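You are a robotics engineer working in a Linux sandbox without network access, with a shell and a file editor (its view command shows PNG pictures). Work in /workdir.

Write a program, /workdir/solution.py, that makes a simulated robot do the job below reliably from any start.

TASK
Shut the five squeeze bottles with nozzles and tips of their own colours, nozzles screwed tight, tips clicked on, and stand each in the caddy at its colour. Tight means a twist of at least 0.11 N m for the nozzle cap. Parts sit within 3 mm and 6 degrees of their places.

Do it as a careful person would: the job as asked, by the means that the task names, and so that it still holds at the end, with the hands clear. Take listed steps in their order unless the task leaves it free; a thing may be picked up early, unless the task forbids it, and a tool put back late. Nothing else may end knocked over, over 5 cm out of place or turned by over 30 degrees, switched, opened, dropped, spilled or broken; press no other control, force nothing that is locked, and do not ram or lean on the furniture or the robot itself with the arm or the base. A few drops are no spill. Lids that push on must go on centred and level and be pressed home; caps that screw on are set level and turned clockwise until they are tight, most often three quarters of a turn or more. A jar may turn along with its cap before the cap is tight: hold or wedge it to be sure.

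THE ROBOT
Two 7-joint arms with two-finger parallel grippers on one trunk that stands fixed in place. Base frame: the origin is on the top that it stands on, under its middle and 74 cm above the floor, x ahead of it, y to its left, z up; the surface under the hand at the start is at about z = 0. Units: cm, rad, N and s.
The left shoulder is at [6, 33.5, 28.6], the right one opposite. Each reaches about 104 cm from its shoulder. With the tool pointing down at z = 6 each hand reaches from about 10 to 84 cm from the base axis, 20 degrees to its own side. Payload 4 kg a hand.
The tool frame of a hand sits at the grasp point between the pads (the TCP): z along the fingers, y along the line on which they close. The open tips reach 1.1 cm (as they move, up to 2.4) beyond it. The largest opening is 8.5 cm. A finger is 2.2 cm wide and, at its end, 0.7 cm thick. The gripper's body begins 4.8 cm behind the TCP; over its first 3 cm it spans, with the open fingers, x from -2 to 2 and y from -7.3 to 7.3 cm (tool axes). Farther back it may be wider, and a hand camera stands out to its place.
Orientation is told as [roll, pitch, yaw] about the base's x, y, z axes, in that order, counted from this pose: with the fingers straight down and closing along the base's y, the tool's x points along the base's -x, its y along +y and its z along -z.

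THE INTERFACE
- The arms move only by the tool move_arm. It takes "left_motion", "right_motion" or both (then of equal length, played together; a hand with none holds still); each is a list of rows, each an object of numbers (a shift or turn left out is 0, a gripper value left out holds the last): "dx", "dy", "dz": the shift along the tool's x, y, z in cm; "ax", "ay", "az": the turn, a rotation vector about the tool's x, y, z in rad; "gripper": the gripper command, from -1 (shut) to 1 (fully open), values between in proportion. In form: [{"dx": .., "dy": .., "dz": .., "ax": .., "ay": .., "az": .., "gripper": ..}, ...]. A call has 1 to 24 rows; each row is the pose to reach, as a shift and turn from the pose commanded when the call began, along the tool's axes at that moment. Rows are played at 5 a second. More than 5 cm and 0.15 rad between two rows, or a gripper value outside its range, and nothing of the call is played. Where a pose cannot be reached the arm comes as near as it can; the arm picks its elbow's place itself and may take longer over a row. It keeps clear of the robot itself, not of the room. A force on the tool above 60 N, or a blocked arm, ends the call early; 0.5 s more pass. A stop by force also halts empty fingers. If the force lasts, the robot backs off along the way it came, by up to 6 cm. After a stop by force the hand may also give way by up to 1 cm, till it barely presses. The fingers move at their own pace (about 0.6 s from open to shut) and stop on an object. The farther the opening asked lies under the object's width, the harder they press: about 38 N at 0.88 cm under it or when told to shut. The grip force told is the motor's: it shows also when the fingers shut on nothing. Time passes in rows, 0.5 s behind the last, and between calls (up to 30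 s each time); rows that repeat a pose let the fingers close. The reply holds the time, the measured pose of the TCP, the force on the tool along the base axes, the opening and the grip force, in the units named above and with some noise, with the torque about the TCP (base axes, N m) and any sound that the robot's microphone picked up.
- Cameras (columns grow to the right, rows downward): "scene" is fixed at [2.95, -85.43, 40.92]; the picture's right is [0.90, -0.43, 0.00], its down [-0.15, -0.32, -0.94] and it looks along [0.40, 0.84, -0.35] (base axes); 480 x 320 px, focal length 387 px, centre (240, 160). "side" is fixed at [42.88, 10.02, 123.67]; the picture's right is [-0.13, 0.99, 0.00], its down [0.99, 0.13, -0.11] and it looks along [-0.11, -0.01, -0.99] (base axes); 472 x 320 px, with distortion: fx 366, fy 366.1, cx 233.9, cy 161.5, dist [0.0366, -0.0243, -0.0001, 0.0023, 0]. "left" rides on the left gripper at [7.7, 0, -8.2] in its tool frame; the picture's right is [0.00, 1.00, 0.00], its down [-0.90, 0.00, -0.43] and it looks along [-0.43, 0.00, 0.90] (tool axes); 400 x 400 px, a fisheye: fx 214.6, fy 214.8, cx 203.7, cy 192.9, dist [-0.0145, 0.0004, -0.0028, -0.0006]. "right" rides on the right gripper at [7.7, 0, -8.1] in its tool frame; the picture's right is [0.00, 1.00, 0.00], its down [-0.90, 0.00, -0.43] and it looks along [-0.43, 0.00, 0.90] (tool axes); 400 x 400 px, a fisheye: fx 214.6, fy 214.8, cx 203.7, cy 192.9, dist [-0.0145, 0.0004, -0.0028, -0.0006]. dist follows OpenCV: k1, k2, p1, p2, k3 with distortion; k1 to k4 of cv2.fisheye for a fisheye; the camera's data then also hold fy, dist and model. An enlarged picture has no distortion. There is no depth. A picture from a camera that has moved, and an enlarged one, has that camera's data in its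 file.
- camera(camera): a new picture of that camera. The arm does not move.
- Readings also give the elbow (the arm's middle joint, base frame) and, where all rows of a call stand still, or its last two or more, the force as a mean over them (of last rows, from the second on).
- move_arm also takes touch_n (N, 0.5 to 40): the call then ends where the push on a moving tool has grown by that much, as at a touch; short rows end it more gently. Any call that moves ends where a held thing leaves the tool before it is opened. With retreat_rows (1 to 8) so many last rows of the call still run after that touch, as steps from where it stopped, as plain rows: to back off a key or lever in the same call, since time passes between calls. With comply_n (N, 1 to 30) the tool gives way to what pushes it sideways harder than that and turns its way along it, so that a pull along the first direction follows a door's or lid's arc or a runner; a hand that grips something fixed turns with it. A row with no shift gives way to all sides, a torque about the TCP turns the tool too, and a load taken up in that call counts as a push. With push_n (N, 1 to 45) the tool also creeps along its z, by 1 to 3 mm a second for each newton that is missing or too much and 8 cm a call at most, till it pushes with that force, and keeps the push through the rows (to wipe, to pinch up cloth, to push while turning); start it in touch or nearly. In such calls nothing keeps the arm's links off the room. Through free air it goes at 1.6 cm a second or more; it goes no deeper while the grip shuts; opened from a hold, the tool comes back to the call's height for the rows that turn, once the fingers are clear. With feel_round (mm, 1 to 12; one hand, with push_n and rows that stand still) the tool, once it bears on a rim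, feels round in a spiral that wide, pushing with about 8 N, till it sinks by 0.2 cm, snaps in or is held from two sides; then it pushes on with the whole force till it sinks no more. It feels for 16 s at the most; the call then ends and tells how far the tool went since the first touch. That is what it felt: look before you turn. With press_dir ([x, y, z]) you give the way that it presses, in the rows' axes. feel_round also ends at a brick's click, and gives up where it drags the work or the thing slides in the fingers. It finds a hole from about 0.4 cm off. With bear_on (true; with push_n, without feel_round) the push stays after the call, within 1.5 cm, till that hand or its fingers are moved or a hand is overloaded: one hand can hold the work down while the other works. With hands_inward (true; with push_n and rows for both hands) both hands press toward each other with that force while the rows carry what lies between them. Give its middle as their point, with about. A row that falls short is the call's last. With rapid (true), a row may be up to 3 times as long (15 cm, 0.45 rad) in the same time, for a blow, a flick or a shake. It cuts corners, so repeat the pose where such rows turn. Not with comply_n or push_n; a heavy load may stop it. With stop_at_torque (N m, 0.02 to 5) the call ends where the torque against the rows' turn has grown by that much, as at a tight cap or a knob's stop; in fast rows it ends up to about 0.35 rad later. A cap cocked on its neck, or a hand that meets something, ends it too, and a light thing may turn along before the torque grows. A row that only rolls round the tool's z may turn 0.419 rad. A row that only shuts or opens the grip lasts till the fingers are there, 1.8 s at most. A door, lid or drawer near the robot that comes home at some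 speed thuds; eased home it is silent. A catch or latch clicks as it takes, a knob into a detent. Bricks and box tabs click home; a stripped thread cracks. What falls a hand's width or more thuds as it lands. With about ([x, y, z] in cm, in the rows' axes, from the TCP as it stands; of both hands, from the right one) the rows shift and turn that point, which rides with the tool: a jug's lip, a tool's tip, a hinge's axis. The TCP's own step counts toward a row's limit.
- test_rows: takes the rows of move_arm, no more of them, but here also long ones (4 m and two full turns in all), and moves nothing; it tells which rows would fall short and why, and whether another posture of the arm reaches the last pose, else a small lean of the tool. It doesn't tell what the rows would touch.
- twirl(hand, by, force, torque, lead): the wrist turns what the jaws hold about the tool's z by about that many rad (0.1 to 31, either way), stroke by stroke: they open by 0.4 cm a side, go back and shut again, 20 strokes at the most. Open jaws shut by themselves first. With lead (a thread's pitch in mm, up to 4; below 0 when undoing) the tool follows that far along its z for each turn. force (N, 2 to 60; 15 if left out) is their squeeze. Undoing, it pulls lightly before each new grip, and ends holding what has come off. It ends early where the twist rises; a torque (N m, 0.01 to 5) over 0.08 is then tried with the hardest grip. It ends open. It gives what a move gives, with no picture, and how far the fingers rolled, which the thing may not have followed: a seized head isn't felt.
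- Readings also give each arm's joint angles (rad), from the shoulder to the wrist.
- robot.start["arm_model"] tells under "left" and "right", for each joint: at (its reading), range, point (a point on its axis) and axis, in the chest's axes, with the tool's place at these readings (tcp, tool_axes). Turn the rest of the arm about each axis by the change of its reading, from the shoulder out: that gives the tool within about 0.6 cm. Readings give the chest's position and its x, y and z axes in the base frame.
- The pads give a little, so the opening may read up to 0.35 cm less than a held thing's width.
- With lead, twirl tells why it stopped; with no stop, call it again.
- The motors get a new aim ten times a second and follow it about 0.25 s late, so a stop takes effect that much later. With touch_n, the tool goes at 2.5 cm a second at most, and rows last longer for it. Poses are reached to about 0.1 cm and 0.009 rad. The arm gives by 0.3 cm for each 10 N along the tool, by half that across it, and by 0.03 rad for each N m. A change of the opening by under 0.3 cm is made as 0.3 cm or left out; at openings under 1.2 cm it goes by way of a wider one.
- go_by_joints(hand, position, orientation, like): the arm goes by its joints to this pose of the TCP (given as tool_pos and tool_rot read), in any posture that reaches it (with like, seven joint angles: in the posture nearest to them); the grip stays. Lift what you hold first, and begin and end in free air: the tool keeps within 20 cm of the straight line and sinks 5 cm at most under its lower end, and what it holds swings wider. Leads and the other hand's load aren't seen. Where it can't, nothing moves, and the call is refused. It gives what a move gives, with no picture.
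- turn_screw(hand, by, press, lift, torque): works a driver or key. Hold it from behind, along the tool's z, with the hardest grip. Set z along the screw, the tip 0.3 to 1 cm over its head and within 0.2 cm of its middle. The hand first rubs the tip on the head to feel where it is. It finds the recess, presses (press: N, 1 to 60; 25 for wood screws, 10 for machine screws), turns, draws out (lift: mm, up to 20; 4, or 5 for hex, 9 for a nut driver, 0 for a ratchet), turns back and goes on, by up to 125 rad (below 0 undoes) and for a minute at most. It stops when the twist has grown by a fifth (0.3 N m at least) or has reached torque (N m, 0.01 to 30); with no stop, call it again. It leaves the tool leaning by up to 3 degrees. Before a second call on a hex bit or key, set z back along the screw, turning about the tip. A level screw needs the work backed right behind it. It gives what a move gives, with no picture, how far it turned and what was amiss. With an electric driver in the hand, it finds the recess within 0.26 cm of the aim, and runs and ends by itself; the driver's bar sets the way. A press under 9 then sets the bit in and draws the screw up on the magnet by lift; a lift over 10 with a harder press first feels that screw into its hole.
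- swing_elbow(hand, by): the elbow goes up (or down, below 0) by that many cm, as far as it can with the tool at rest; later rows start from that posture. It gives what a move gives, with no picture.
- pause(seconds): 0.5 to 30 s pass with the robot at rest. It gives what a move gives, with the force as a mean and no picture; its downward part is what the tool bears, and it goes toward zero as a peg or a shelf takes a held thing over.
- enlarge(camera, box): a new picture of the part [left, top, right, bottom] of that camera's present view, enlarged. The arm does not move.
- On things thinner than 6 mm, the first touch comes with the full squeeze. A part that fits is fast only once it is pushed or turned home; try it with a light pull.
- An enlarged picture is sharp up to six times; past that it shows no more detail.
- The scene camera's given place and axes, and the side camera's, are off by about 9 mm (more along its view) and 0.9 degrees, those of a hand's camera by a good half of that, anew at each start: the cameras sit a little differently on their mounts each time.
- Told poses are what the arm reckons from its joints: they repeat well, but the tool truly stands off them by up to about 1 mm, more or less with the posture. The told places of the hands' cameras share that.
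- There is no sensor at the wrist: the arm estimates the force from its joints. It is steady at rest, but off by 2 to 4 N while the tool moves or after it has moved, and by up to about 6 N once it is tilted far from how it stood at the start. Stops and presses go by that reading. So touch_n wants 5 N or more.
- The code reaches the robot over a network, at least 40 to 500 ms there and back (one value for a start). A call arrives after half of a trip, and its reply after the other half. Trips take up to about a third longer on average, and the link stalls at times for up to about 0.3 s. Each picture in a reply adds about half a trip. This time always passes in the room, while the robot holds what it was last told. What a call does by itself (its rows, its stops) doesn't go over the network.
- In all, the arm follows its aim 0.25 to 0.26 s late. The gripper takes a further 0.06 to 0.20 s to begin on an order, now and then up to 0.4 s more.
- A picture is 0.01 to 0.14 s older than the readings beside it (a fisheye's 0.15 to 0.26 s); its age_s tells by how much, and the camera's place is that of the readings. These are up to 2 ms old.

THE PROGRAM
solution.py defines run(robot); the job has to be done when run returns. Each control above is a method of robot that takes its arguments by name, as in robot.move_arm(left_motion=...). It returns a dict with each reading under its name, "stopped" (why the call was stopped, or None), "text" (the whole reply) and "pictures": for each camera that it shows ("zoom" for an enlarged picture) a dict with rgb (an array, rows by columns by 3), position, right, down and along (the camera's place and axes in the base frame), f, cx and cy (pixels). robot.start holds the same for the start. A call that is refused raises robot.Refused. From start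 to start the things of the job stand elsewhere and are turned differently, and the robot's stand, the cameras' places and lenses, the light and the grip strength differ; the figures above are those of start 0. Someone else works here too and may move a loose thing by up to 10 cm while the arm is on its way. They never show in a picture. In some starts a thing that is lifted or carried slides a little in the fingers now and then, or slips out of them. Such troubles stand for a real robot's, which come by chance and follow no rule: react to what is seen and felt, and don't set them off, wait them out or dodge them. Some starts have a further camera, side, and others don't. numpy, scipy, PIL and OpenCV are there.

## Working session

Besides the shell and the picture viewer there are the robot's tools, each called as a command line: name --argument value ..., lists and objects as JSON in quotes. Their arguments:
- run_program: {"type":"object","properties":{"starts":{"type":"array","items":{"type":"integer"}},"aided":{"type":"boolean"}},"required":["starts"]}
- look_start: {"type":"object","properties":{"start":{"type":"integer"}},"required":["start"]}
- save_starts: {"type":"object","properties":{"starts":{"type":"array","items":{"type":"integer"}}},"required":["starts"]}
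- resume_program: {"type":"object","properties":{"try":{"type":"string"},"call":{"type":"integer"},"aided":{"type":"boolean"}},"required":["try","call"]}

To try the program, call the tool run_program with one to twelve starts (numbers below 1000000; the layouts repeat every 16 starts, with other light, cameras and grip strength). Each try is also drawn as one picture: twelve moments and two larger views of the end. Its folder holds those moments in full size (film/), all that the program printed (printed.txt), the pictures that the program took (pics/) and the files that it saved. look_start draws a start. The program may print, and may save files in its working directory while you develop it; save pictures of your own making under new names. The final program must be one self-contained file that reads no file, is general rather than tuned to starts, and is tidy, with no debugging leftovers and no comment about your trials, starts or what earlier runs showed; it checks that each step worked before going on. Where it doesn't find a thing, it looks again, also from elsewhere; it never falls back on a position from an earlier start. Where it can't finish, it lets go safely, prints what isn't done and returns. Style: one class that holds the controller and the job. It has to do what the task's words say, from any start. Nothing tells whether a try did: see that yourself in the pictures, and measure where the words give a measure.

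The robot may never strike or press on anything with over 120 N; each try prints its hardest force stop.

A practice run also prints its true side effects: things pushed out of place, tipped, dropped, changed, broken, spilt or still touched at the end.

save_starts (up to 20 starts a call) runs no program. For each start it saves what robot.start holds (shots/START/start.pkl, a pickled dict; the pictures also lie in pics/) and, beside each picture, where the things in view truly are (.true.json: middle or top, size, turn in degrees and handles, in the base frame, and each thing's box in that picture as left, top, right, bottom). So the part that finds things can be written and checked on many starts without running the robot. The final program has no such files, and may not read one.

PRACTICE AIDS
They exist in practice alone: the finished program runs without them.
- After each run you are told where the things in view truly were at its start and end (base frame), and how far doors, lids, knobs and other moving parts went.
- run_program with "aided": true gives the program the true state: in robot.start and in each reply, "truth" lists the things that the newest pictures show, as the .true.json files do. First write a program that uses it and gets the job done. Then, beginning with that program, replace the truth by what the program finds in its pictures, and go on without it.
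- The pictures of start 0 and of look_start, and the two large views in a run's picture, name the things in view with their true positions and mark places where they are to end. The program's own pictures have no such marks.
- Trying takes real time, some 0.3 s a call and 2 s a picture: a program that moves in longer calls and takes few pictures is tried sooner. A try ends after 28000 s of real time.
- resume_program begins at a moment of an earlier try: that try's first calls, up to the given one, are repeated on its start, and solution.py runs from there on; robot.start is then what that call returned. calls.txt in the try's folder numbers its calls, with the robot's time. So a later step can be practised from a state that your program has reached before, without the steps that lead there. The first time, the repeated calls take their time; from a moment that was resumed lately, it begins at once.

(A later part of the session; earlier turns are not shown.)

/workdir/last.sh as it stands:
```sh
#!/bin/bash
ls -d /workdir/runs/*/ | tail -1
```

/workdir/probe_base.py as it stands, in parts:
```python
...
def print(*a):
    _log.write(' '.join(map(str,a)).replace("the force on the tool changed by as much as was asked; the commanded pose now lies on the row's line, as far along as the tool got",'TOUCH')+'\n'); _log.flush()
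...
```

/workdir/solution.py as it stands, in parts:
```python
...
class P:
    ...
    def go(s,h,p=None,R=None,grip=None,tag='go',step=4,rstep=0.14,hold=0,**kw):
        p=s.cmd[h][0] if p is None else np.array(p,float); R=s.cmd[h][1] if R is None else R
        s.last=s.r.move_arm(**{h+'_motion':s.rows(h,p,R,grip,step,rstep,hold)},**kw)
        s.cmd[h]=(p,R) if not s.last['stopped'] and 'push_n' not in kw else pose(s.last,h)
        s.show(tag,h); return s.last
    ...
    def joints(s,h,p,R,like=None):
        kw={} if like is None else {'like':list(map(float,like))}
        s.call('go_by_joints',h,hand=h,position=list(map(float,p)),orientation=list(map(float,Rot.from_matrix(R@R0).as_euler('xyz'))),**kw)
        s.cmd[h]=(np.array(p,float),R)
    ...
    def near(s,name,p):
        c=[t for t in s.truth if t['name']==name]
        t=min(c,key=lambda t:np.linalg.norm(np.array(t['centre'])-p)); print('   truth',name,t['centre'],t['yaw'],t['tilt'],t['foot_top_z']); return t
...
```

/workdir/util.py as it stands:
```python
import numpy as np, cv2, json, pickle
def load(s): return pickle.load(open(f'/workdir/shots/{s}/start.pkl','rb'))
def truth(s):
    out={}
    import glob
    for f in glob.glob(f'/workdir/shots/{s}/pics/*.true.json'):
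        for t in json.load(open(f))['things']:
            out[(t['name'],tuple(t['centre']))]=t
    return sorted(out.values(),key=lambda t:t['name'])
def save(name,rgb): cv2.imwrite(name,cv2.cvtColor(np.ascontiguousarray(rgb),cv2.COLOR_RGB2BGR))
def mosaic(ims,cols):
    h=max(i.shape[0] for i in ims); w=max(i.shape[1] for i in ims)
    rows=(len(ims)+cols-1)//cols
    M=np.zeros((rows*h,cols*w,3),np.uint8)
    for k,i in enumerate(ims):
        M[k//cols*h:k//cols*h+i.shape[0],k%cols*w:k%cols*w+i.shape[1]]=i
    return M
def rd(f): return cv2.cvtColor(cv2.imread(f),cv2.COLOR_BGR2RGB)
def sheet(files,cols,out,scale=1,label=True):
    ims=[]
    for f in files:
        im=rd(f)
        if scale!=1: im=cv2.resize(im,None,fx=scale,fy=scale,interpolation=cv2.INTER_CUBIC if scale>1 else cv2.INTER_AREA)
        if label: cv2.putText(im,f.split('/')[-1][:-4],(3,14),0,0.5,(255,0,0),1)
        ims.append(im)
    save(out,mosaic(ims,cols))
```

View /workdir/v/a.png

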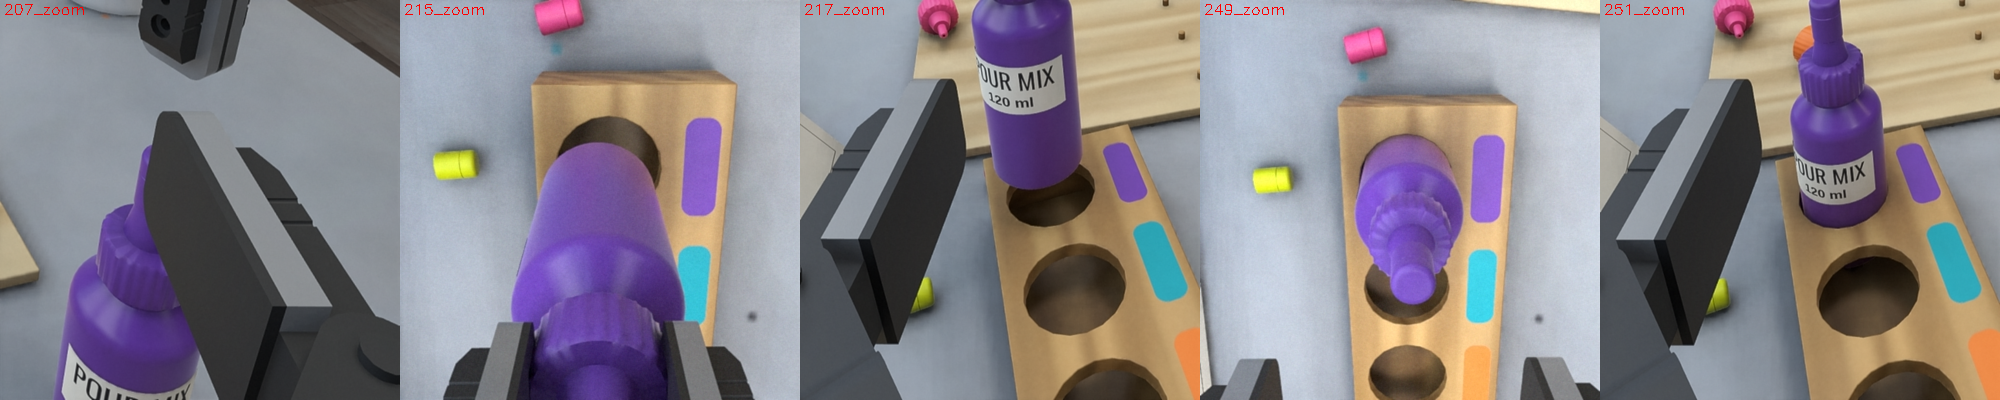

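```bash
cd /workdir; python3 -c "
from util import *
ims=[]
for s in range(16):
    im=load(s)['pictures']['side']['rgb'].copy(); cv2.putText(im,str(s),(3,16),0,0.6,(255,0,0),2); ims.append(im)
save('v/a.png',mosaic(ims,4))
ims=[]
for s in range(16):
    im=load(s)['pictures']['scene']['rgb'].copy(); cv2.putText(im,str(s),(3,16),0,0.6,(255,0,0),2); ims.append(im)
save('v/b.png',mosaic(ims,4))
"
```

```text
(no output)
```

View /workdir/v/a.png

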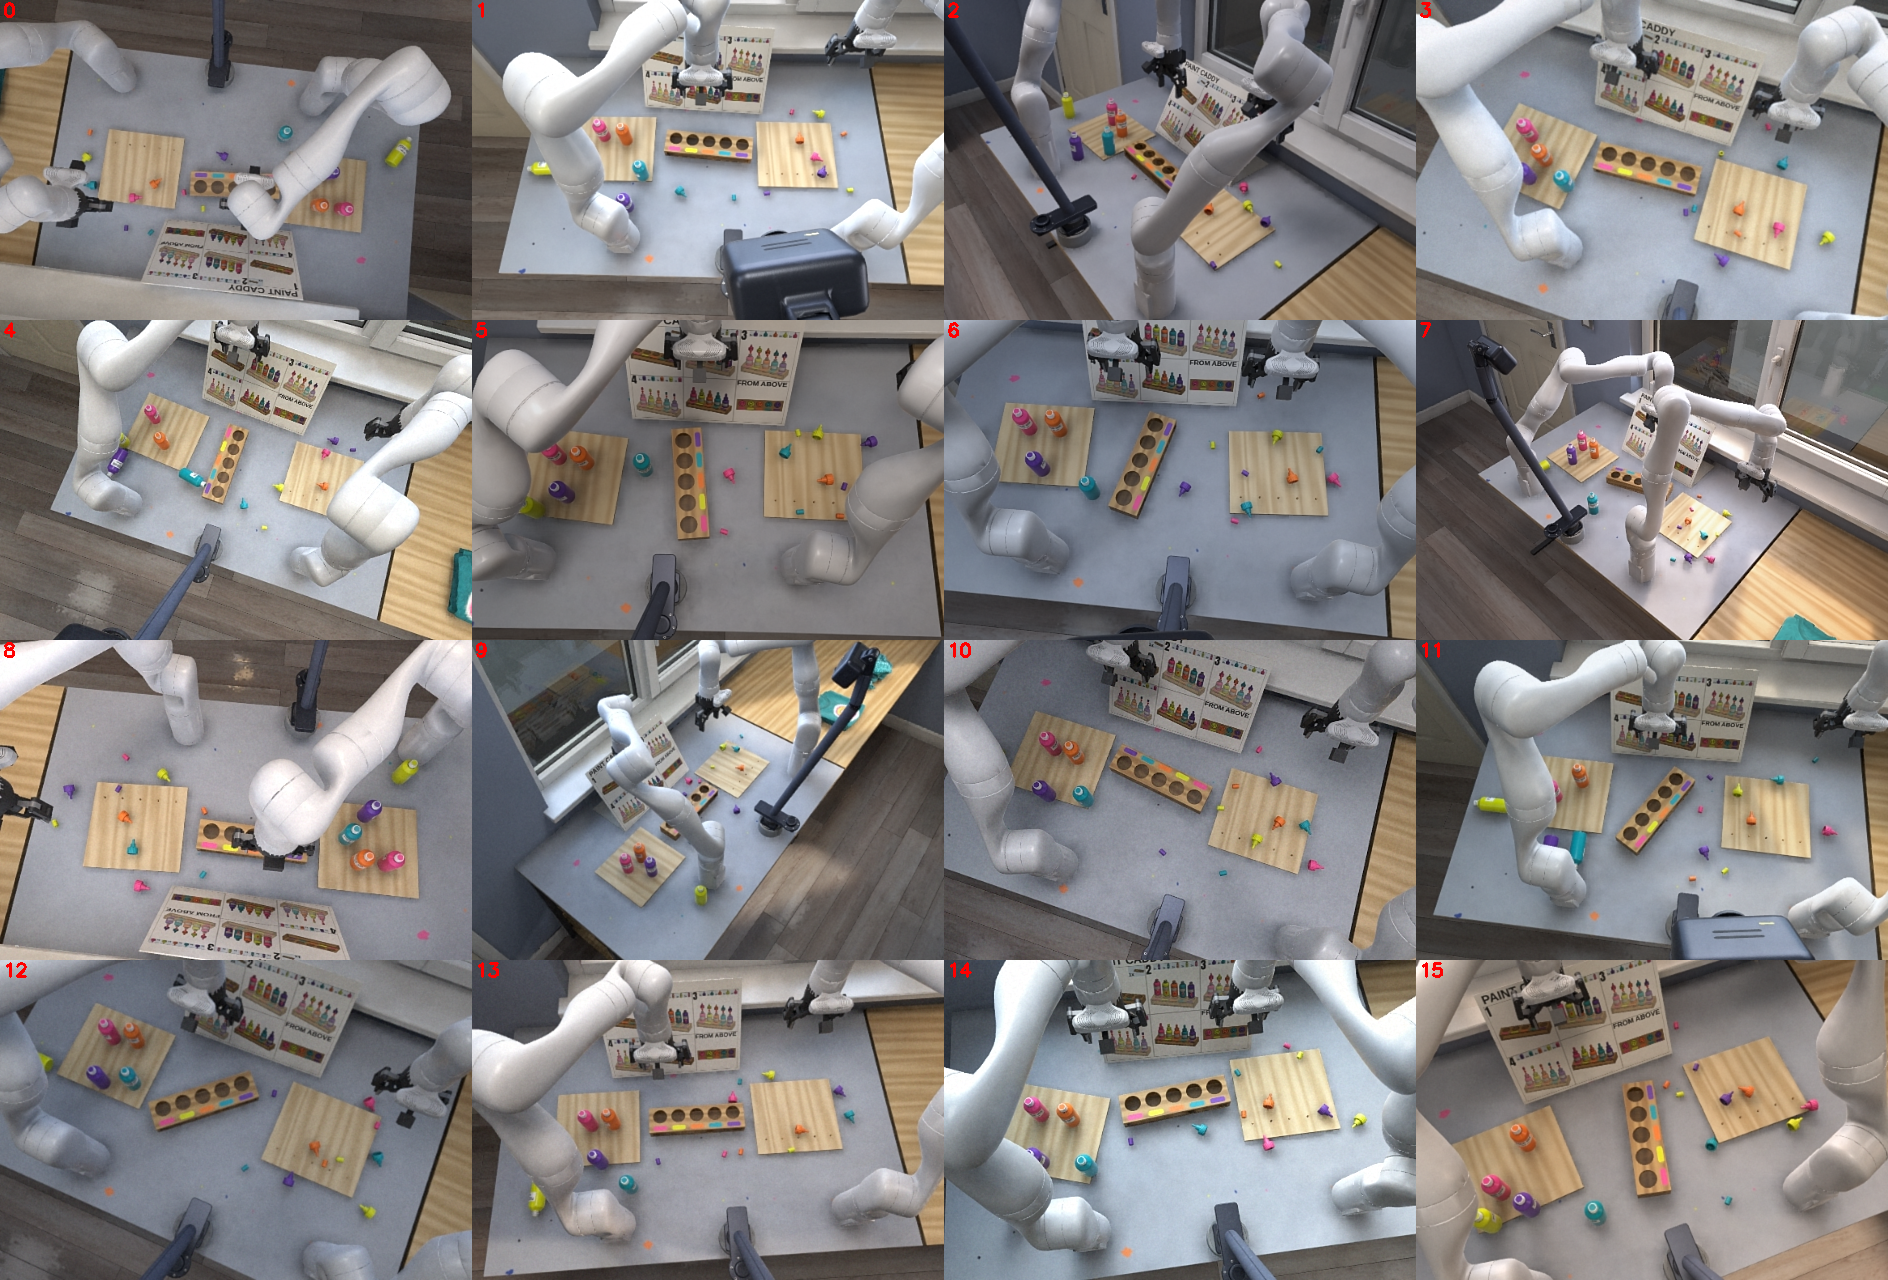

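View /workdir/v/b.png

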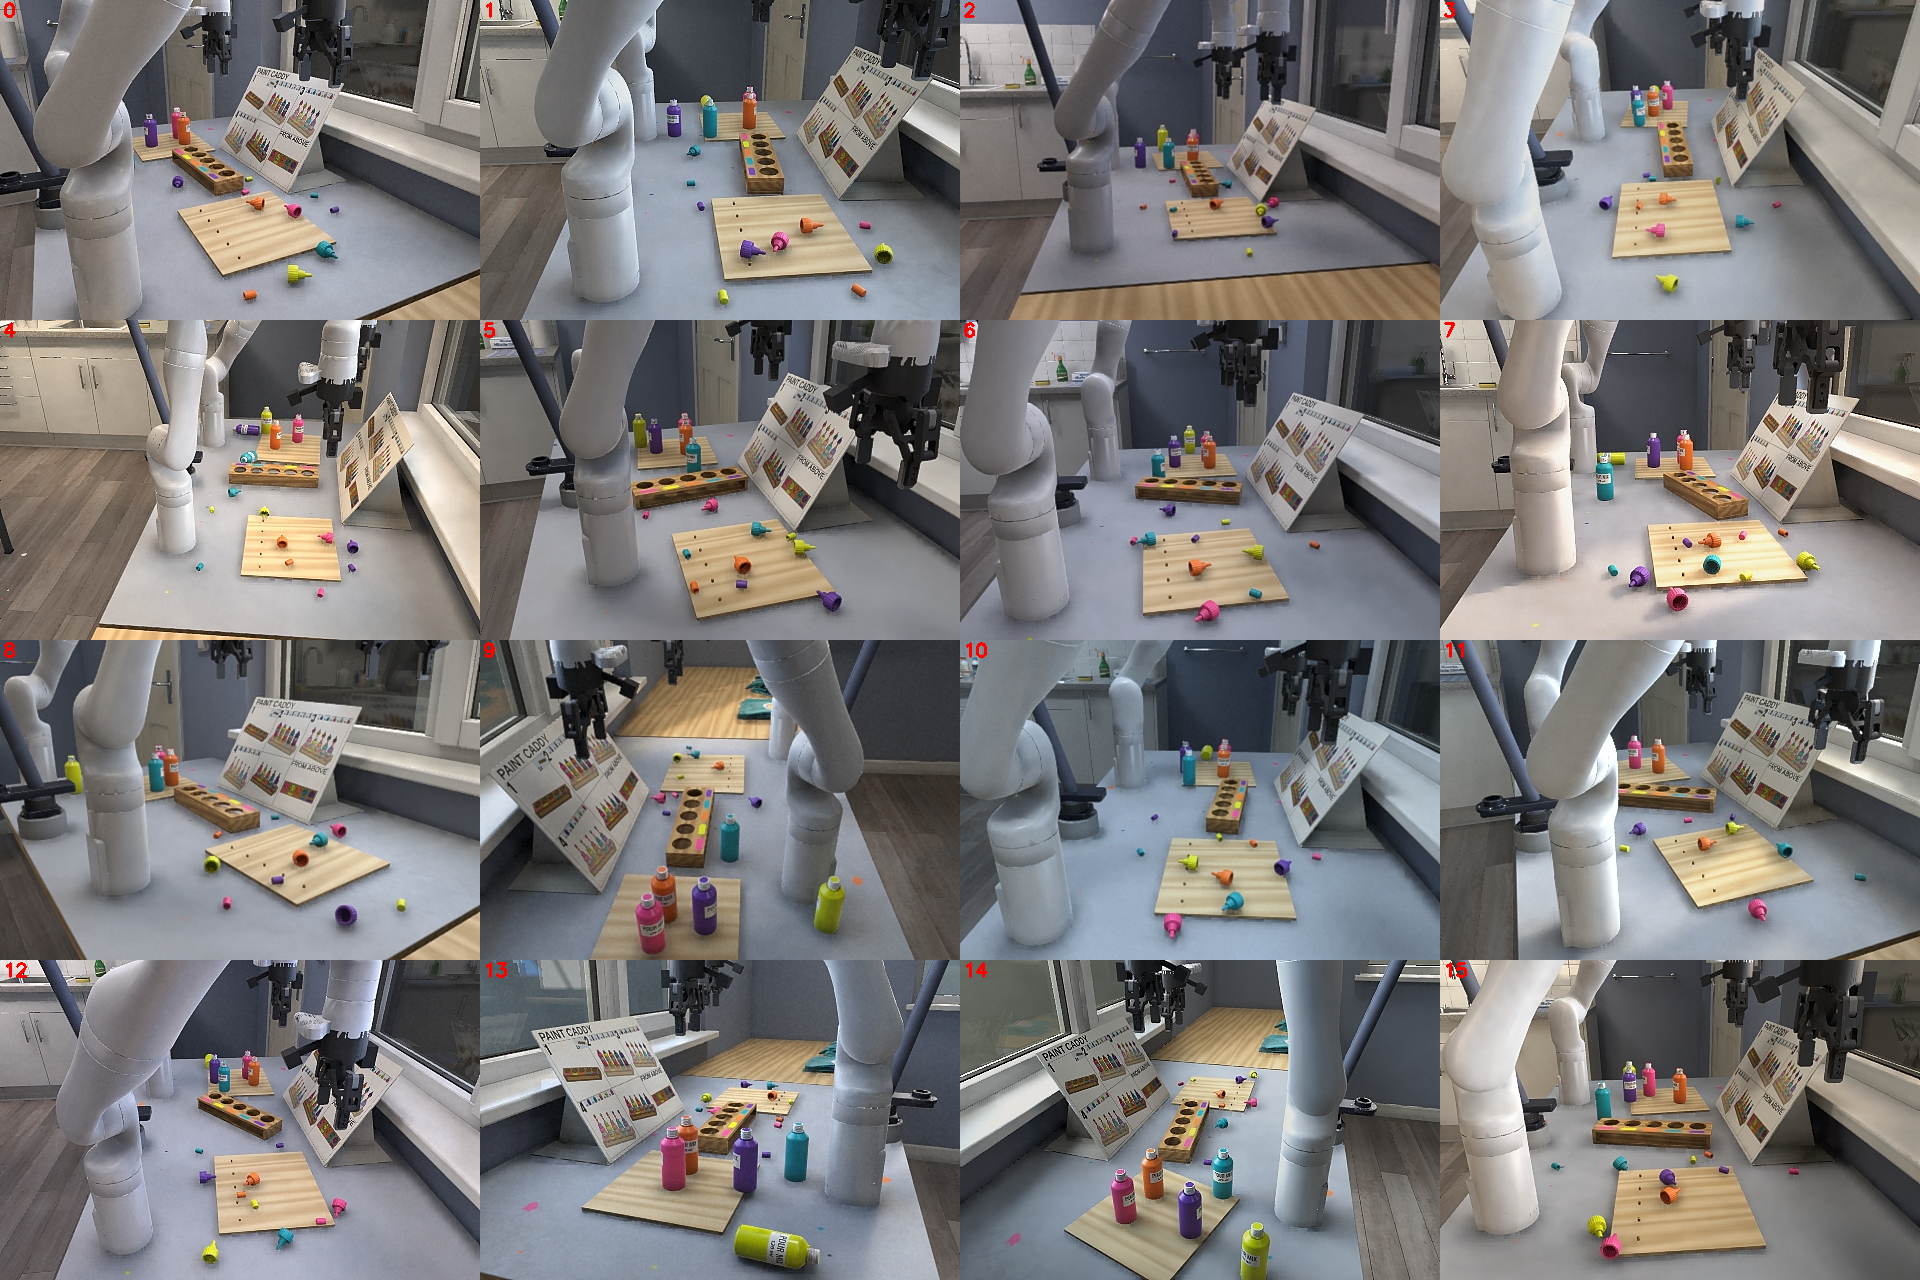

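```bash
mkdir -p /workdir/src && cd /workdir && cat > src/00_head.py <<'E'
"""Shuts five squeeze bottles with their nozzles and tips and stands them in the caddy.

Lengths are in cm and poses are 4 x 4 matrices in the base frame.  A bottle, a nozzle
and a tip are solids of revolution, told by the middle of their lower end (``base``)
and the direction to their upper end (``axis``).
"""
import itertools
import warnings
from types import SimpleNamespace as Record

import cv2
import numpy as np
from scipy.optimize import least_squares
from scipy.spatial import cKDTree
from scipy.spatial.transform import Rotation

HANDS = ('left', 'right')
SIDE = {'left': 1, 'right': -1}
UP = np.array([0., 0., 1.])
FINGERS_DOWN = np.diag([-1., 1., -1.])

# The arms
UPPER_ARM, FOREARM, WRIST_TO_TCP = 42.08, 31.44, 30.95
JOINT_SIGNS = {'left': np.array([-1, 1, 1, 1, 1, 1, 1]), 'right': np.array([1, 1, -1, 1, -1, 1, -1])}
LINK_RADIUS = 4.8
FULL_OPENING = 8.5
LENS = np.array([7.7, 0., -8.2])
LENS_SLANT = np.radians(25.5)


def unit(v):
    return v / np.linalg.norm(v, axis=-1, keepdims=True)


def heading(azimuth):
    return np.array([np.cos(azimuth), np.sin(azimuth), 0.])


def azimuth_of(v):
    return np.arctan2(v[1], v[0])


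def turn(rotvec):
    return Rotation.from_rotvec(rotvec).as_matrix()


def turns(axis, angles):
    """Rotation matrices about a coordinate axis, for an array of angles."""
    i, j = (axis + 1) % 3, (axis + 2) % 3
    out = np.zeros(np.shape(angles) + (3, 3))
    out[..., axis, axis] = 1
    out[..., i, i] = out[..., j, j] = np.cos(angles)
    out[..., j, i] = np.sin(angles)
    out[..., i, j] = -np.sin(angles)
    return out


def pose_of(position, axes=np.eye(3)):
    pose = np.eye(4)
    pose[:3, :3], pose[:3, 3] = axes, position
    return pose


def shifted(pose, by):
    return pose_of(pose[:3, 3] + by, pose[:3, :3])


def carried(poses, points):
    """Points given in the frame of one pose or of many, in the base frame."""
    return points @ np.swapaxes(poses[..., :3, :3], -1, -2) + poses[..., None, :3, 3]


def tool_axes(azimuth, tilt=0.):
    """Fingers down with the camera toward the azimuth; a tilt leans the hand to that side."""
    out = heading(azimuth)
    x, z = np.cos(tilt) * out - np.sin(tilt) * UP, -np.sin(tilt) * out - np.cos(tilt) * UP
    return np.column_stack([x, np.cross(z, x), z])


def viewpoint(target, azimuth, slant, distance):
    """The tool pose whose camera looks at the target from that azimuth, slanted from above."""
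    axes = tool_axes(azimuth, slant - LENS_SLANT)
    lens = target + distance * (np.sin(slant) * heading(azimuth) + np.cos(slant) * UP)
    return pose_of(lens - axes @ LENS, axes)


E
cat > t2.py <<'E'
exec(open('src/00_head.py').read())
from util import load
st=load(0); m=st['arm_model']['left']; print(m.keys(), m['range'], m['point'][:3], st['chest position']); print(st['arm_model']['right']['range'],st['arm_model']['right']['point'][:3])
for s in range(16):
    st=load(s); print(st['left_tool_pos'],st['right_tool_pos'],st['left_tool_rot'],st['right_joint angles'][-1],st['arm_model']['left']['point'][:2])
E
python3 t2.py
```

```text
dict_keys(['at', 'range', 'point', 'axis', 'slides', 'tcp', 'tool_axes']) [[-3.05433, 3.05433], [-2.19911, 2.19911], [-3.05433, 3.05433], [0.03491, 2.53073], [-3.05433, 3.05433], [-2.04204, 2.04204], [-3.05433, 3.05433]] [[6.0, 33.0, -12.83], [5.96, 33.54, 0.0], [14.06, 34.83, 19.39]] [-0.01, -0.0, 28.58]
[[-3.05433, 3.05433], [-2.19911, 2.19911], [-3.05433, 3.05433], [0.03491, 2.53073], [-3.05433, 3.05433], [-2.04204, 2.04204], [-3.05433, 3.05433]] [[6.0, -33.0, -12.83], [5.7, -33.44, 0.0], [14.83, -40.47, 17.62]]
[43.73, 14.12, 28.09] [47.74, -25.99, 30.89] [0.0, 0.0, 0.0] 2.447 [[6.0, 33.0, -12.83], [5.96, 33.54, 0.0]]
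[36.43, 9.44, 35.77] [49.66, -29.85, 32.34] [0.0, 0.0, 0.0] 2.625 [[6.0, 33.0, -12.83], [6.22, 33.49, 0.0]]
[44.38, 12.13, 28.4] [47.62, -26.14, 31.02] [0.0, 0.0, 0.0] 2.41 [[6.0, 33.0, -12.83], [6.07, 33.53, 0.0]]
[46.89, 27.42, 29.55] [45.28, -8.05, 28.97] [0.0, 0.0, 0.002] 2.386 [[6.0, 33.0, -12.83], [5.69, 33.44, 0.0]]
[53.99, 5.94, 36.12] [42.5, -38.81, 33.45] [0.0, 0.0, 0.002] -2.697 [[6.0, 33.0, -12.83], [6.21, 33.5, 0.0]]
[45.3, -7.84, 30.18] [42.99, -55.94, 25.15] [0.0, 0.0, 0.0] -2.4 [[6.0, 33.0, -12.83], [6.44, 33.32, 0.0]]
[43.49, 14.87, 31.39] [42.8, -16.8, 31.16] [0.0, 0.0, -0.001] 2.496 [[6.0, 33.0, -12.83], [5.99, 33.54, 0.0]]
[45.29, -7.92, 28.81] [40.95, -53.41, 29.46] [0.0, -0.002, 0.0] -2.433 [[6.0, 33.0, -12.83], [6.44, 33.31, 0.0]]
[45.18, -8.2, 33.6] [43.66, -56.22, 34.78] [0.0, 0.0, 0.0] -2.377 [[6.0, 33.0, -12.83], [6.41, 33.34, 0.0]]
[46.61, 27.96, 28.23] [36.8, -7.46, 32.18] [0.0, 0.0, -0.001] 2.386 [[6.0, 33.0, -12.83], [5.67, 33.43, 0.0]]
[53.82, 27.74, 25.77] [49.94, -21.49, 30.46] [0.0, 0.002, 0.003] 2.445 [[6.0, 33.0, -12.83], [5.8, 33.5, 0.0]]
[44.23, 12.65, 25.62] [49.9, -33.54, 25.64] [0.0, 0.0, 0.0] 2.648 [[6.0, 33.0, -12.83], [6.04, 33.54, 0.0]]
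[44.09, 13.25, 31.16] [44.37, -31.45, 25.77] [-0.002, -0.002, 0.002] 2.299 [[6.0, 33.0, -12.83], [6.02, 33.54, 0.0]]
[42.66, 17.2, 26.12] [50.08, -21.16, 29.67] [0.0, 0.0, 0.004] 2.436 [[6.0, 33.0, -12.83], [5.96, 33.54, 0.0]]
[41.39, 19.99, 33.56] [45.25, -8.0, 26.82] [0.0, 0.0, 0.0] 2.841 [[6.0, 33.0, -12.83], [6.01, 33.54, 0.0]]
[53.65, 8.86, 28.28] [53.99, -41.77, 27.84] [0.0, -0.002, 0.002] -2.564 [[6.0, 33.0, -12.83], [6.1, 33.53, 0.0]]
```

```bash
cd /workdir && cat > src/20_arm.py <<'E'
class Setback(Exception):
    """A step did not work; the job takes stock and tries again."""


class BottleJob:
    """The controller of the two arms and the job that they do."""

    def __init__(self, robot):
        self.robot = robot
        self.reading = robot.start
        chest = np.array(robot.start['chest position'])
        arms = robot.start['arm_model']
        self.shoulder = {h: chest + [*arms[h]['point'][0][:2], arms[h]['point'][1][2]] for h in HANDS}
        self.joint_range = {h: np.array(arms[h]['range']) for h in HANDS}
        self.fisheye = {h: robot.start['pictures'][h] for h in HANDS}
        self.lens_error = {h: np.zeros(6) for h in HANDS}
        self.held = dict.fromkeys(HANDS)
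        self.snapped = False

    # ------------------------------------------------------------------ readings and plain moves

    def call(self, control, **arguments):
        try:
            reply = getattr(self.robot, control)(**arguments)
        except self.robot.Refused as refusal:
            raise Setback(f'{control} was refused: {refusal}') from None
        if 'left_tool_pos' in reply:
            self.reading = reply
        self.snapped |= any(sound in str(reply.get('heard')) for sound in ('snap', 'click'))
        return reply

    def tool(self, hand):
        axes = Rotation.from_euler('xyz', self.reading[f'{hand}_tool_rot']).as_matrix() @ FINGERS_DOWN
        return pose_of(self.reading[f'{hand}_tool_pos'], axes)

    def joints(self, hand):
        return np.array(self.reading[f'{hand}_joint angles'])

    def opening(self, hand):
        return self.reading[f'{hand}_gripper_width']

    def error_to(self, hand, pose):
        """The shift and the turn from the tool to a pose, in the tool's axes."""
        delta = np.linalg.inv(self.tool(hand)) @ pose
        return delta[:3, 3], Rotation.from_matrix(delta[:3, :3]).as_rotvec()

    def move(self, hand, pose, step=3., **options):
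        """Moves in a straight line and tells why the move was stopped, if it was."""
        shift, twist = self.error_to(hand, pose)
        count = int(min(24, 1 + max(np.linalg.norm(shift) / step, np.linalg.norm(twist) / 0.12)))
        rows = [dict(zip(('dx', 'dy', 'dz', 'ax', 'ay', 'az'), (np.r_[shift, twist] * k / count).tolist()))
                for k in range(1, count + 1)]
        return self.call('move_arm', **{f'{hand}_motion': rows}, **options)['stopped']

    def go(self, hand, pose, tolerance=None):
        """Moves through free air; with a tolerance, corrects until the reading is that near."""
        for _ in range(4):
            stopped = self.move(hand, pose)
            if stopped:
                raise Setback(f'the {hand} hand was stopped: {stopped}')
            shift, twist = map(np.linalg.norm, self.error_to(hand, pose))
            if shift < (tolerance or 0.5) and twist < 0.03:
                return
        if shift > 0.5 or twist > 0.05:
            raise Setback(f'the {hand} hand falls short')

    def grip(self, hand, width):
        command = float(np.clip(2 * width / FULL_OPENING - 1, -1, 1))
        self.call('move_arm', **{f'{hand}_motion': [{'gripper': command}] * 2})
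        return self.opening(hand)

    # ------------------------------------------------------------------ kinematics

    def inverse(self, hand, poses):
        """Joint angles (poses, postures, 7) for all elbow swings and branches, and the swings."""
        swing, flip_shoulder, flip_wrist = np.array(list(
            itertools.product(np.linspace(-1.35, 1.35, 13), (1, -1), (1, -1)))).T
        axes = poses[:, None, :3, :3]
        line = poses[:, None, :3, 3] - WRIST_TO_TCP * axes[..., 2] - self.shoulder[hand]
        length = np.linalg.norm(line, axis=-1, keepdims=True)
        along = line / length
        cosine = np.clip((UPPER_ARM ** 2 + length ** 2 - FOREARM ** 2) / (2 * UPPER_ARM * length), -1, 1)
        high = unit(UP + [0, 0.3 * SIDE[hand], 0] - (along @ (UP + [0, 0.3 * SIDE[hand], 0]))[..., None] * along)
        out = np.cos(swing)[:, None] * high + np.sin(swing)[:, None] * np.cross(along, high)
        sine = np.sqrt(1 - cosine ** 2)
        upper, across = cosine * along + sine * out, sine * along - cosine * out
        bend = np.arccos(np.clip(np.sum(unit(line - UPPER_ARM * upper) * upper, -1), -1, 1))
        frame = np.stack([across, np.cross(upper, across), upper], -1)
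        wrist = np.swapaxes(frame @ turns(1, bend), -1, -2) @ axes @ np.diag([-1., -1., 1.])

        def zyz(m, sign):
            return [np.arctan2(sign * m[..., 1, 2], sign * m[..., 0, 2]),
                    sign * np.arccos(np.clip(m[..., 2, 2], -1, 1)),
                    np.arctan2(sign * m[..., 2, 1], -sign * m[..., 2, 0])]

        return np.stack(zyz(frame, flip_shoulder) + [bend] + zyz(wrist, flip_wrist), -1) * JOINT_SIGNS[hand], swing

    def forward(self, hand, joints):
        """The elbow, the wrist and the tool's pose for joint angles (..., 7)."""
        a = np.moveaxis(joints * JOINT_SIGNS[hand], -1, 0)
        upper = turns(2, a[0]) @ turns(1, a[1]) @ turns(2, a[2])
        fore = upper @ turns(1, a[3])
        axes = fore @ turns(2, a[4]) @ turns(1, a[5]) @ turns(2, a[6]) @ np.diag([-1., -1., 1.])
        elbow = self.shoulder[hand] + UPPER_ARM * upper[..., 2]
        wrist = elbow + FOREARM * fore[..., 2]
        pose = np.zeros(joints.shape[:-1] + (4, 4))
        pose[..., :3, :3], pose[..., :3, 3], pose[..., 3, 3] = axes, wrist + WRIST_TO_TCP * axes[..., 2], 1
        return elbow, wrist, pose

    def postures(self, hand, poses):
        """Joint angles at the first pose from which straight moves reach the others; best first, with costs."""
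        joints, swing = self.inverse(hand, np.array(poses))
        low, high = self.joint_range[hand].T
        margin = np.minimum(joints - low, high - joints).min((0, 2))
        smooth = np.abs(np.diff(joints, axis=0)).max((0, 2), initial=0) < 1.5
        elbow, wrist, _ = self.forward(hand, joints)
        forearm = elbow[..., None, :] + np.linspace(0, 1, 7)[:, None] * (wrist - elbow)[..., None, :]
        free = (self.headroom(forearm, 6.5) > LINK_RADIUS + 1.5).all(0)
        valid = (margin > 0.08) & smooth & free & (joints[..., 3].min(0) > 0.3)
        cost = (0.8 * swing ** 2 + 0.35 * np.abs(joints[0] - self.joints(hand)).max(-1)
                + 4 * np.maximum(0, 0.35 - margin) + 2 * np.maximum(0, 0.4 - np.abs(joints[..., 5]).min(0)))
        order = [k for k in np.argsort(cost) if valid[k]]
        return joints[0, order], cost[order]

    def go_by_joints(self, hand, pose, like):
        with warnings.catch_warnings():
            warnings.simplefilter('ignore')
            angles = Rotation.from_matrix(pose[:3, :3] @ FINGERS_DOWN).as_euler('xyz')
        stopped = self.call('go_by_joints', hand=hand, position=pose[:3, 3].tolist(),
                            orientation=angles.tolist(), like=like.tolist())['stopped']
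        if stopped:
            raise Setback(f'the {hand} arm was stopped: {stopped}')

    # ------------------------------------------------------------------ pictures

    def enlarge(self, hand, box):
        shot = self.call('enlarge', camera=hand, box=[int(round(v)) for v in box])['pictures']['zoom']
        return Record(hand=hand, rgb=shot['rgb'], f=shot['f'], centre=np.array([shot['cx'], shot['cy']]),
                      told=pose_of(shot['position'], np.column_stack([shot['right'], shot['down'], shot['along']])))

    def wide_view(self, hand):
        """Four enlarged quarters of the middle of the camera's view, joined into one picture."""
        cx, cy = self.fisheye[hand]['cx'], self.fisheye[hand]['cy']
        size, f = 840, 500.
        joined = np.zeros((size, size, 3), np.uint8)
        for sx, sy in itertools.product((-1, 1), (-1, 1)):
            tile = self.enlarge(hand, [*np.minimum([cx - sx, cy - sy], [cx + sx * 134, cy + sy * 134]),
                                       *np.maximum([cx - sx, cy - sy], [cx + sx * 134, cy + sy * 134])])
            scale = f / tile.f
            warp = np.c_[scale * np.eye(2), size / 2 - scale * tile.centre]
            part = np.s_[(sy > 0) * size // 2:(1 + (sy > 0)) * size // 2, (sx > 0) * size // 2:(1 + (sx > 0)) * size // 2]
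            joined[part] = cv2.warpAffine(tile.rgb, warp, (size, size))[part]
        return Record(hand=hand, rgb=joined, f=f, centre=np.full(2, size / 2), told=tile.told)

    def close_view(self, hand, point, radius):
        """An enlarged picture of the ball of that radius round the point."""
        x, y, z = self.tool(hand)[:3, :3].T @ (point - self.tool(hand)[:3, 3]) - LENS
        seen = np.array([y, -x * np.cos(LENS_SLANT) - z * np.sin(LENS_SLANT), z * np.cos(LENS_SLANT) - x * np.sin(LENS_SLANT)])
        camera = self.fisheye[hand]
        off = np.hypot(*seen[:2]) + 1e-9
        middle = [camera['cx'], camera['cy']] + camera['f'] * np.arctan2(off, seen[2]) * seen[:2] / off
        half = np.clip(camera['f'] * radius / np.linalg.norm(seen), 30, 120)
        middle = np.clip(middle, half, np.array(camera['rgb'].shape[1::-1]) - half)
        return self.enlarge(hand, [*(middle - half), *(middle + half)])

E
cat > probe2.py <<'E'
import pickle
def _hr(self,p,s): return (p[...,2]-np.where(np.hypot(p[...,0]-6,np.abs(p[...,1])-33)<11,34,12)).min(-1)
BottleJob.headroom=_hr
def run(robot):
    j=BottleJob(robot); out=dict(wide=[],close=[],start={k:v for k,v in robot.start.items() if k!='truth'}); truth={}
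    def note():
        for t in j.reading.get('truth',[]):
            k=[k for k in truth if np.linalg.norm(np.array(k[1])-t['centre'])<0.9 and k[0]==t['name']]
            for x in k: del truth[x]
            truth[(t['name'],tuple(t['centre']))]=t
    def to(h,T):
        q,c=j.postures(h,[T])
        if not len(q): print('no posture',h,T[:3,3]); return False
        t=j.reading['clock']
        try: j.go_by_joints(h,T,q[0])
        except Setback as e: print(e); return False
        print(h,T[:3,3].round(1),q[0].round(2),(j.joints(h)-q[0]).round(2),round(j.reading['clock']-t,1),file=log); return True
    log=open('log.txt','w')
    for h in HANDS: j.go(h,shifted(j.tool(h),[0,0,36-j.tool(h)[2,3]]))
    for h in ('right','left'):
        s=SIDE[h]
        if h=='right': to('left',pose_of([32,42,36],tool_axes(np.pi)))
        for x,y,az,sl in ((46,14,180,12),(24,13,130,0),(14,50,230,12),(42,50,200,0)):
            if to(h,viewpoint(np.array([x,s*y,0.]),np.radians(s*az),np.radians(sl),45)):
                out['wide'].append(vars(j.wide_view(h))); note()
    out['truth']=list(truth.values())
    rng=np.random.default_rng(1)
    for t in sorted([t for t in out['truth'] if 'cap' in t['name']],key=lambda t:t['centre'][1]):
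        c=np.array(t['centre']); az=np.pi if c[0]>25 else 0.
        if c[0]<=25: az=np.sign(c[1]+33)*-1.6 if False else azimuth_of(c-[6,-33,0])
        vs=[]
        for sl,d in ((3,27),(35,27)):
            if to('right',viewpoint(c,az,np.radians(sl),d+4*(sl>10))): vs.append(vars(j.close_view('right',c,4.))); note()
        tt=min(truth.values(),key=lambda u:np.linalg.norm(np.array(u['centre'])-c))
        out['close'].append((tt,vs))
    log.close()
    pickle.dump(out,open('data.pkl','wb'))
E
cat src/00_head.py src/20_arm.py probe2.py > solution.py
```

```text
(no output)
```

run_program --starts '[0]' --aided true

```text
start 0: the program ran to its end; ended at 110 s after 71 calls; force stops 0; side effects: none; picture: runs/015_start0/film.png
truly, at the start (base frame, cm): bottle caddy middle [37.5, 9.9, 2.1], turned -85.0 degrees; squeeze bottle middle [40.8, 45.3, 6.4], turned 97.0 degrees; squeeze bottle middle [19.3, 63.0, 2.1], turned 59.0 degrees; squeeze bottle middle [40.6, 37.6, 6.4], turned 74.0 degrees; squeeze bottle middle [18.9, 24.1, 5.5], turned 79.0 degrees; squeeze bottle middle [29.8, 40.0, 6.4], turned -105.0 degrees; nozzle cap middle [45.6, -21.9, 2.3], turned 100.0 degrees; tip cap middle [42.0, -6.7, 0.6], turned 109.0 degrees; nozzle cap middle [35.1, -41.2, 1.4], turned -33.0 degrees; tip cap middle [46.5, 0.3, 0.7], turned -171.0 degrees; nozzle cap middle [39.8, -15.9, 2.3], turned 134.0 degrees; tip cap middle [25.8, -41.2, 0.7], turned -6.0 degrees; nozzle cap middle [43.5, -38.1, 1.4], turned -82.0 degrees; tip cap middle [56.4, -15.7, 0.7], turned -36.0 degrees; nozzle cap middle [27.9, 4.2, 1.4], turned -110.0 degrees; tip cap middle [56.0, -24.0, 0.7], turned 5.0 degrees
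truly, at the end (base frame, cm): bottle caddy middle [37.5, 9.9, 2.1], turned -85.0 degrees; squeeze bottle middle [40.8, 45.3, 6.4], turned 97.0 degrees; squeeze bottle middle [19.3, 63.0, 2.1], turned 59.0 degrees; squeeze bottle middle [40.6, 37.6, 6.4], turned 74.0 degrees; squeeze bottle middle [18.9, 24.1, 5.5], turned 79.0 degrees; squeeze bottle middle [29.8, 40.0, 6.4], turned -105.0 degrees; nozzle cap middle [45.6, -21.9, 2.3], turned 100.0 degrees; tip cap middle [42.0, -6.7, 0.6], turned 109.0 degrees; nozzle cap middle [35.1, -41.2, 1.4], turned -33.0 degrees; tip cap middle [46.5, 0.3, 0.7], turned -171.0 degrees; nozzle cap middle [39.8, -15.9, 2.3], turned 134.0 degrees; tip cap middle [25.8, -41.2, 0.7], turned -6.0 degrees; nozzle cap middle [43.5, -38.1, 1.4], turned -82.0 degrees; tip cap middle [56.4, -15.7, 0.7], turned -36.0 degrees; nozzle cap middle [27.9, 4.2, 1.4], turned -110.0 degrees; tip cap middle [56.0, -24.0, 0.7], turned 5.0 degrees
no posture right [ 45.2134816  -51.16961165  34.28386522]
no posture left [45.2134816  51.16961165 34.28386522]
no posture right [ 16.96691997 -41.2         19.27703801]
```

```bash
cd /workdir; cat $(./last.sh)log.txt | cut -c1-160 | head -14; python3 -c "
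from util import *
import glob
D=pickle.load(open(sorted(glob.glob('runs/*/'))[-1]+'data.pkl','rb'))
save('v/a.png',cv2.resize(mosaic([p['rgb'] for p in D['wide']],4),None,fx=0.6,fy=0.6,interpolation=cv2.INTER_AREA))
save('v/b.png',cv2.resize(mosaic([v['rgb'] for t,vs in D['close'] for v in vs],7),None,fx=0.6,fy=0.6,interpolation=cv2.INTER_AREA))
"
```

```text
left [32. 42. 36.] [-1.65  0.59 -2.1   1.77  0.5   1.68  2.67] [ 0.09  0.05  0.06 -0.03  0.06  0.01 -0.02] 4.7
right [ 42.2 -14.   34.2] [ 0.05  0.44 -0.6   1.28  0.11  1.69  2.52] [-0.    0.02 -0.01 -0.01  0.01 -0.   -0.01] 2.7
right [ 26.2 -10.4  34.3] [ 0.24  0.43 -0.94  1.47  0.21  1.85  2.83] [ 0.01  0.03 -0.   -0.02  0.02  0.   -0.01] 3.3
right [ 11.6 -47.1  34.2] [ 0.28 -0.45  0.84  1.95  0.24  1.72  2.75] [ 0.01 -0.03 -0.01  0.02  0.02  0.01 -0.02] 6.9
left [42.2 14.  34.2] [ 0.05  0.44 -0.6   1.28  0.11  1.69  2.52] [-0.    0.02 -0.01 -0.02  0.01  0.   -0.01] 6.4
left [26.2 10.4 34.3] [ 0.24  0.43 -0.94  1.47  0.21  1.85  2.83] [ 0.01  0.04 -0.01 -0.02  0.03  0.01 -0.02] 3.3
left [11.6 47.1 34.2] [ 0.28 -0.45  0.84  1.95  0.24  1.72  2.75] [ 0.02 -0.04 -0.    0.02  0.02  0.01 -0.02] 6.9
right [ 37.7 -41.2  17.8] [ 2.26 -0.77  1.97  1.75  0.58  1.51  2.66] [-0.07 -0.06 -0.07  0.02  0.06  0.02 -0.03] 7.2
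right [ 26.3 -41.2  20. ] [ 1.   -0.51  0.97  2.42  0.54  0.92  2.77] [-0.   -0.04  0.01  0.02  0.03  0.01 -0.01] 4.3
right [ 28.4 -41.2  17.1] [ 2.02 -0.7   1.79  2.05  0.57  1.4   2.59] [-0.06 -0.06 -0.06  0.03  0.06  0.02 -0.04] 3.8
right [ 46.1 -38.1  17.8] [ 2.5  -0.86  2.1   1.46  0.58  1.61  2.68] [-0.07 -0.05 -0.08  0.02  0.07  0.02 -0.03] 2.8
right [ 34.7 -38.1  20. ] [ 1.57 -0.46  1.36  2.27  0.63  0.9   2.56] [-0.04 -0.04 -0.02  0.03  0.04  0.01 -0.02] 3.6
right [ 58.6 -24.   17.1] [-0.07  1.01 -0.6   0.84  0.37  1.77  2.76] [ 0.01  0.02  0.01 -0.02 -0.   -0.    0.01] 6.1
right [ 47.2 -24.   19.3] [-0.36  0.38 -0.8   1.93  0.45  0.83  2.47] [ 0.02  0.02  0.02 -0.02  0.    0.    0.01] 4.1
```

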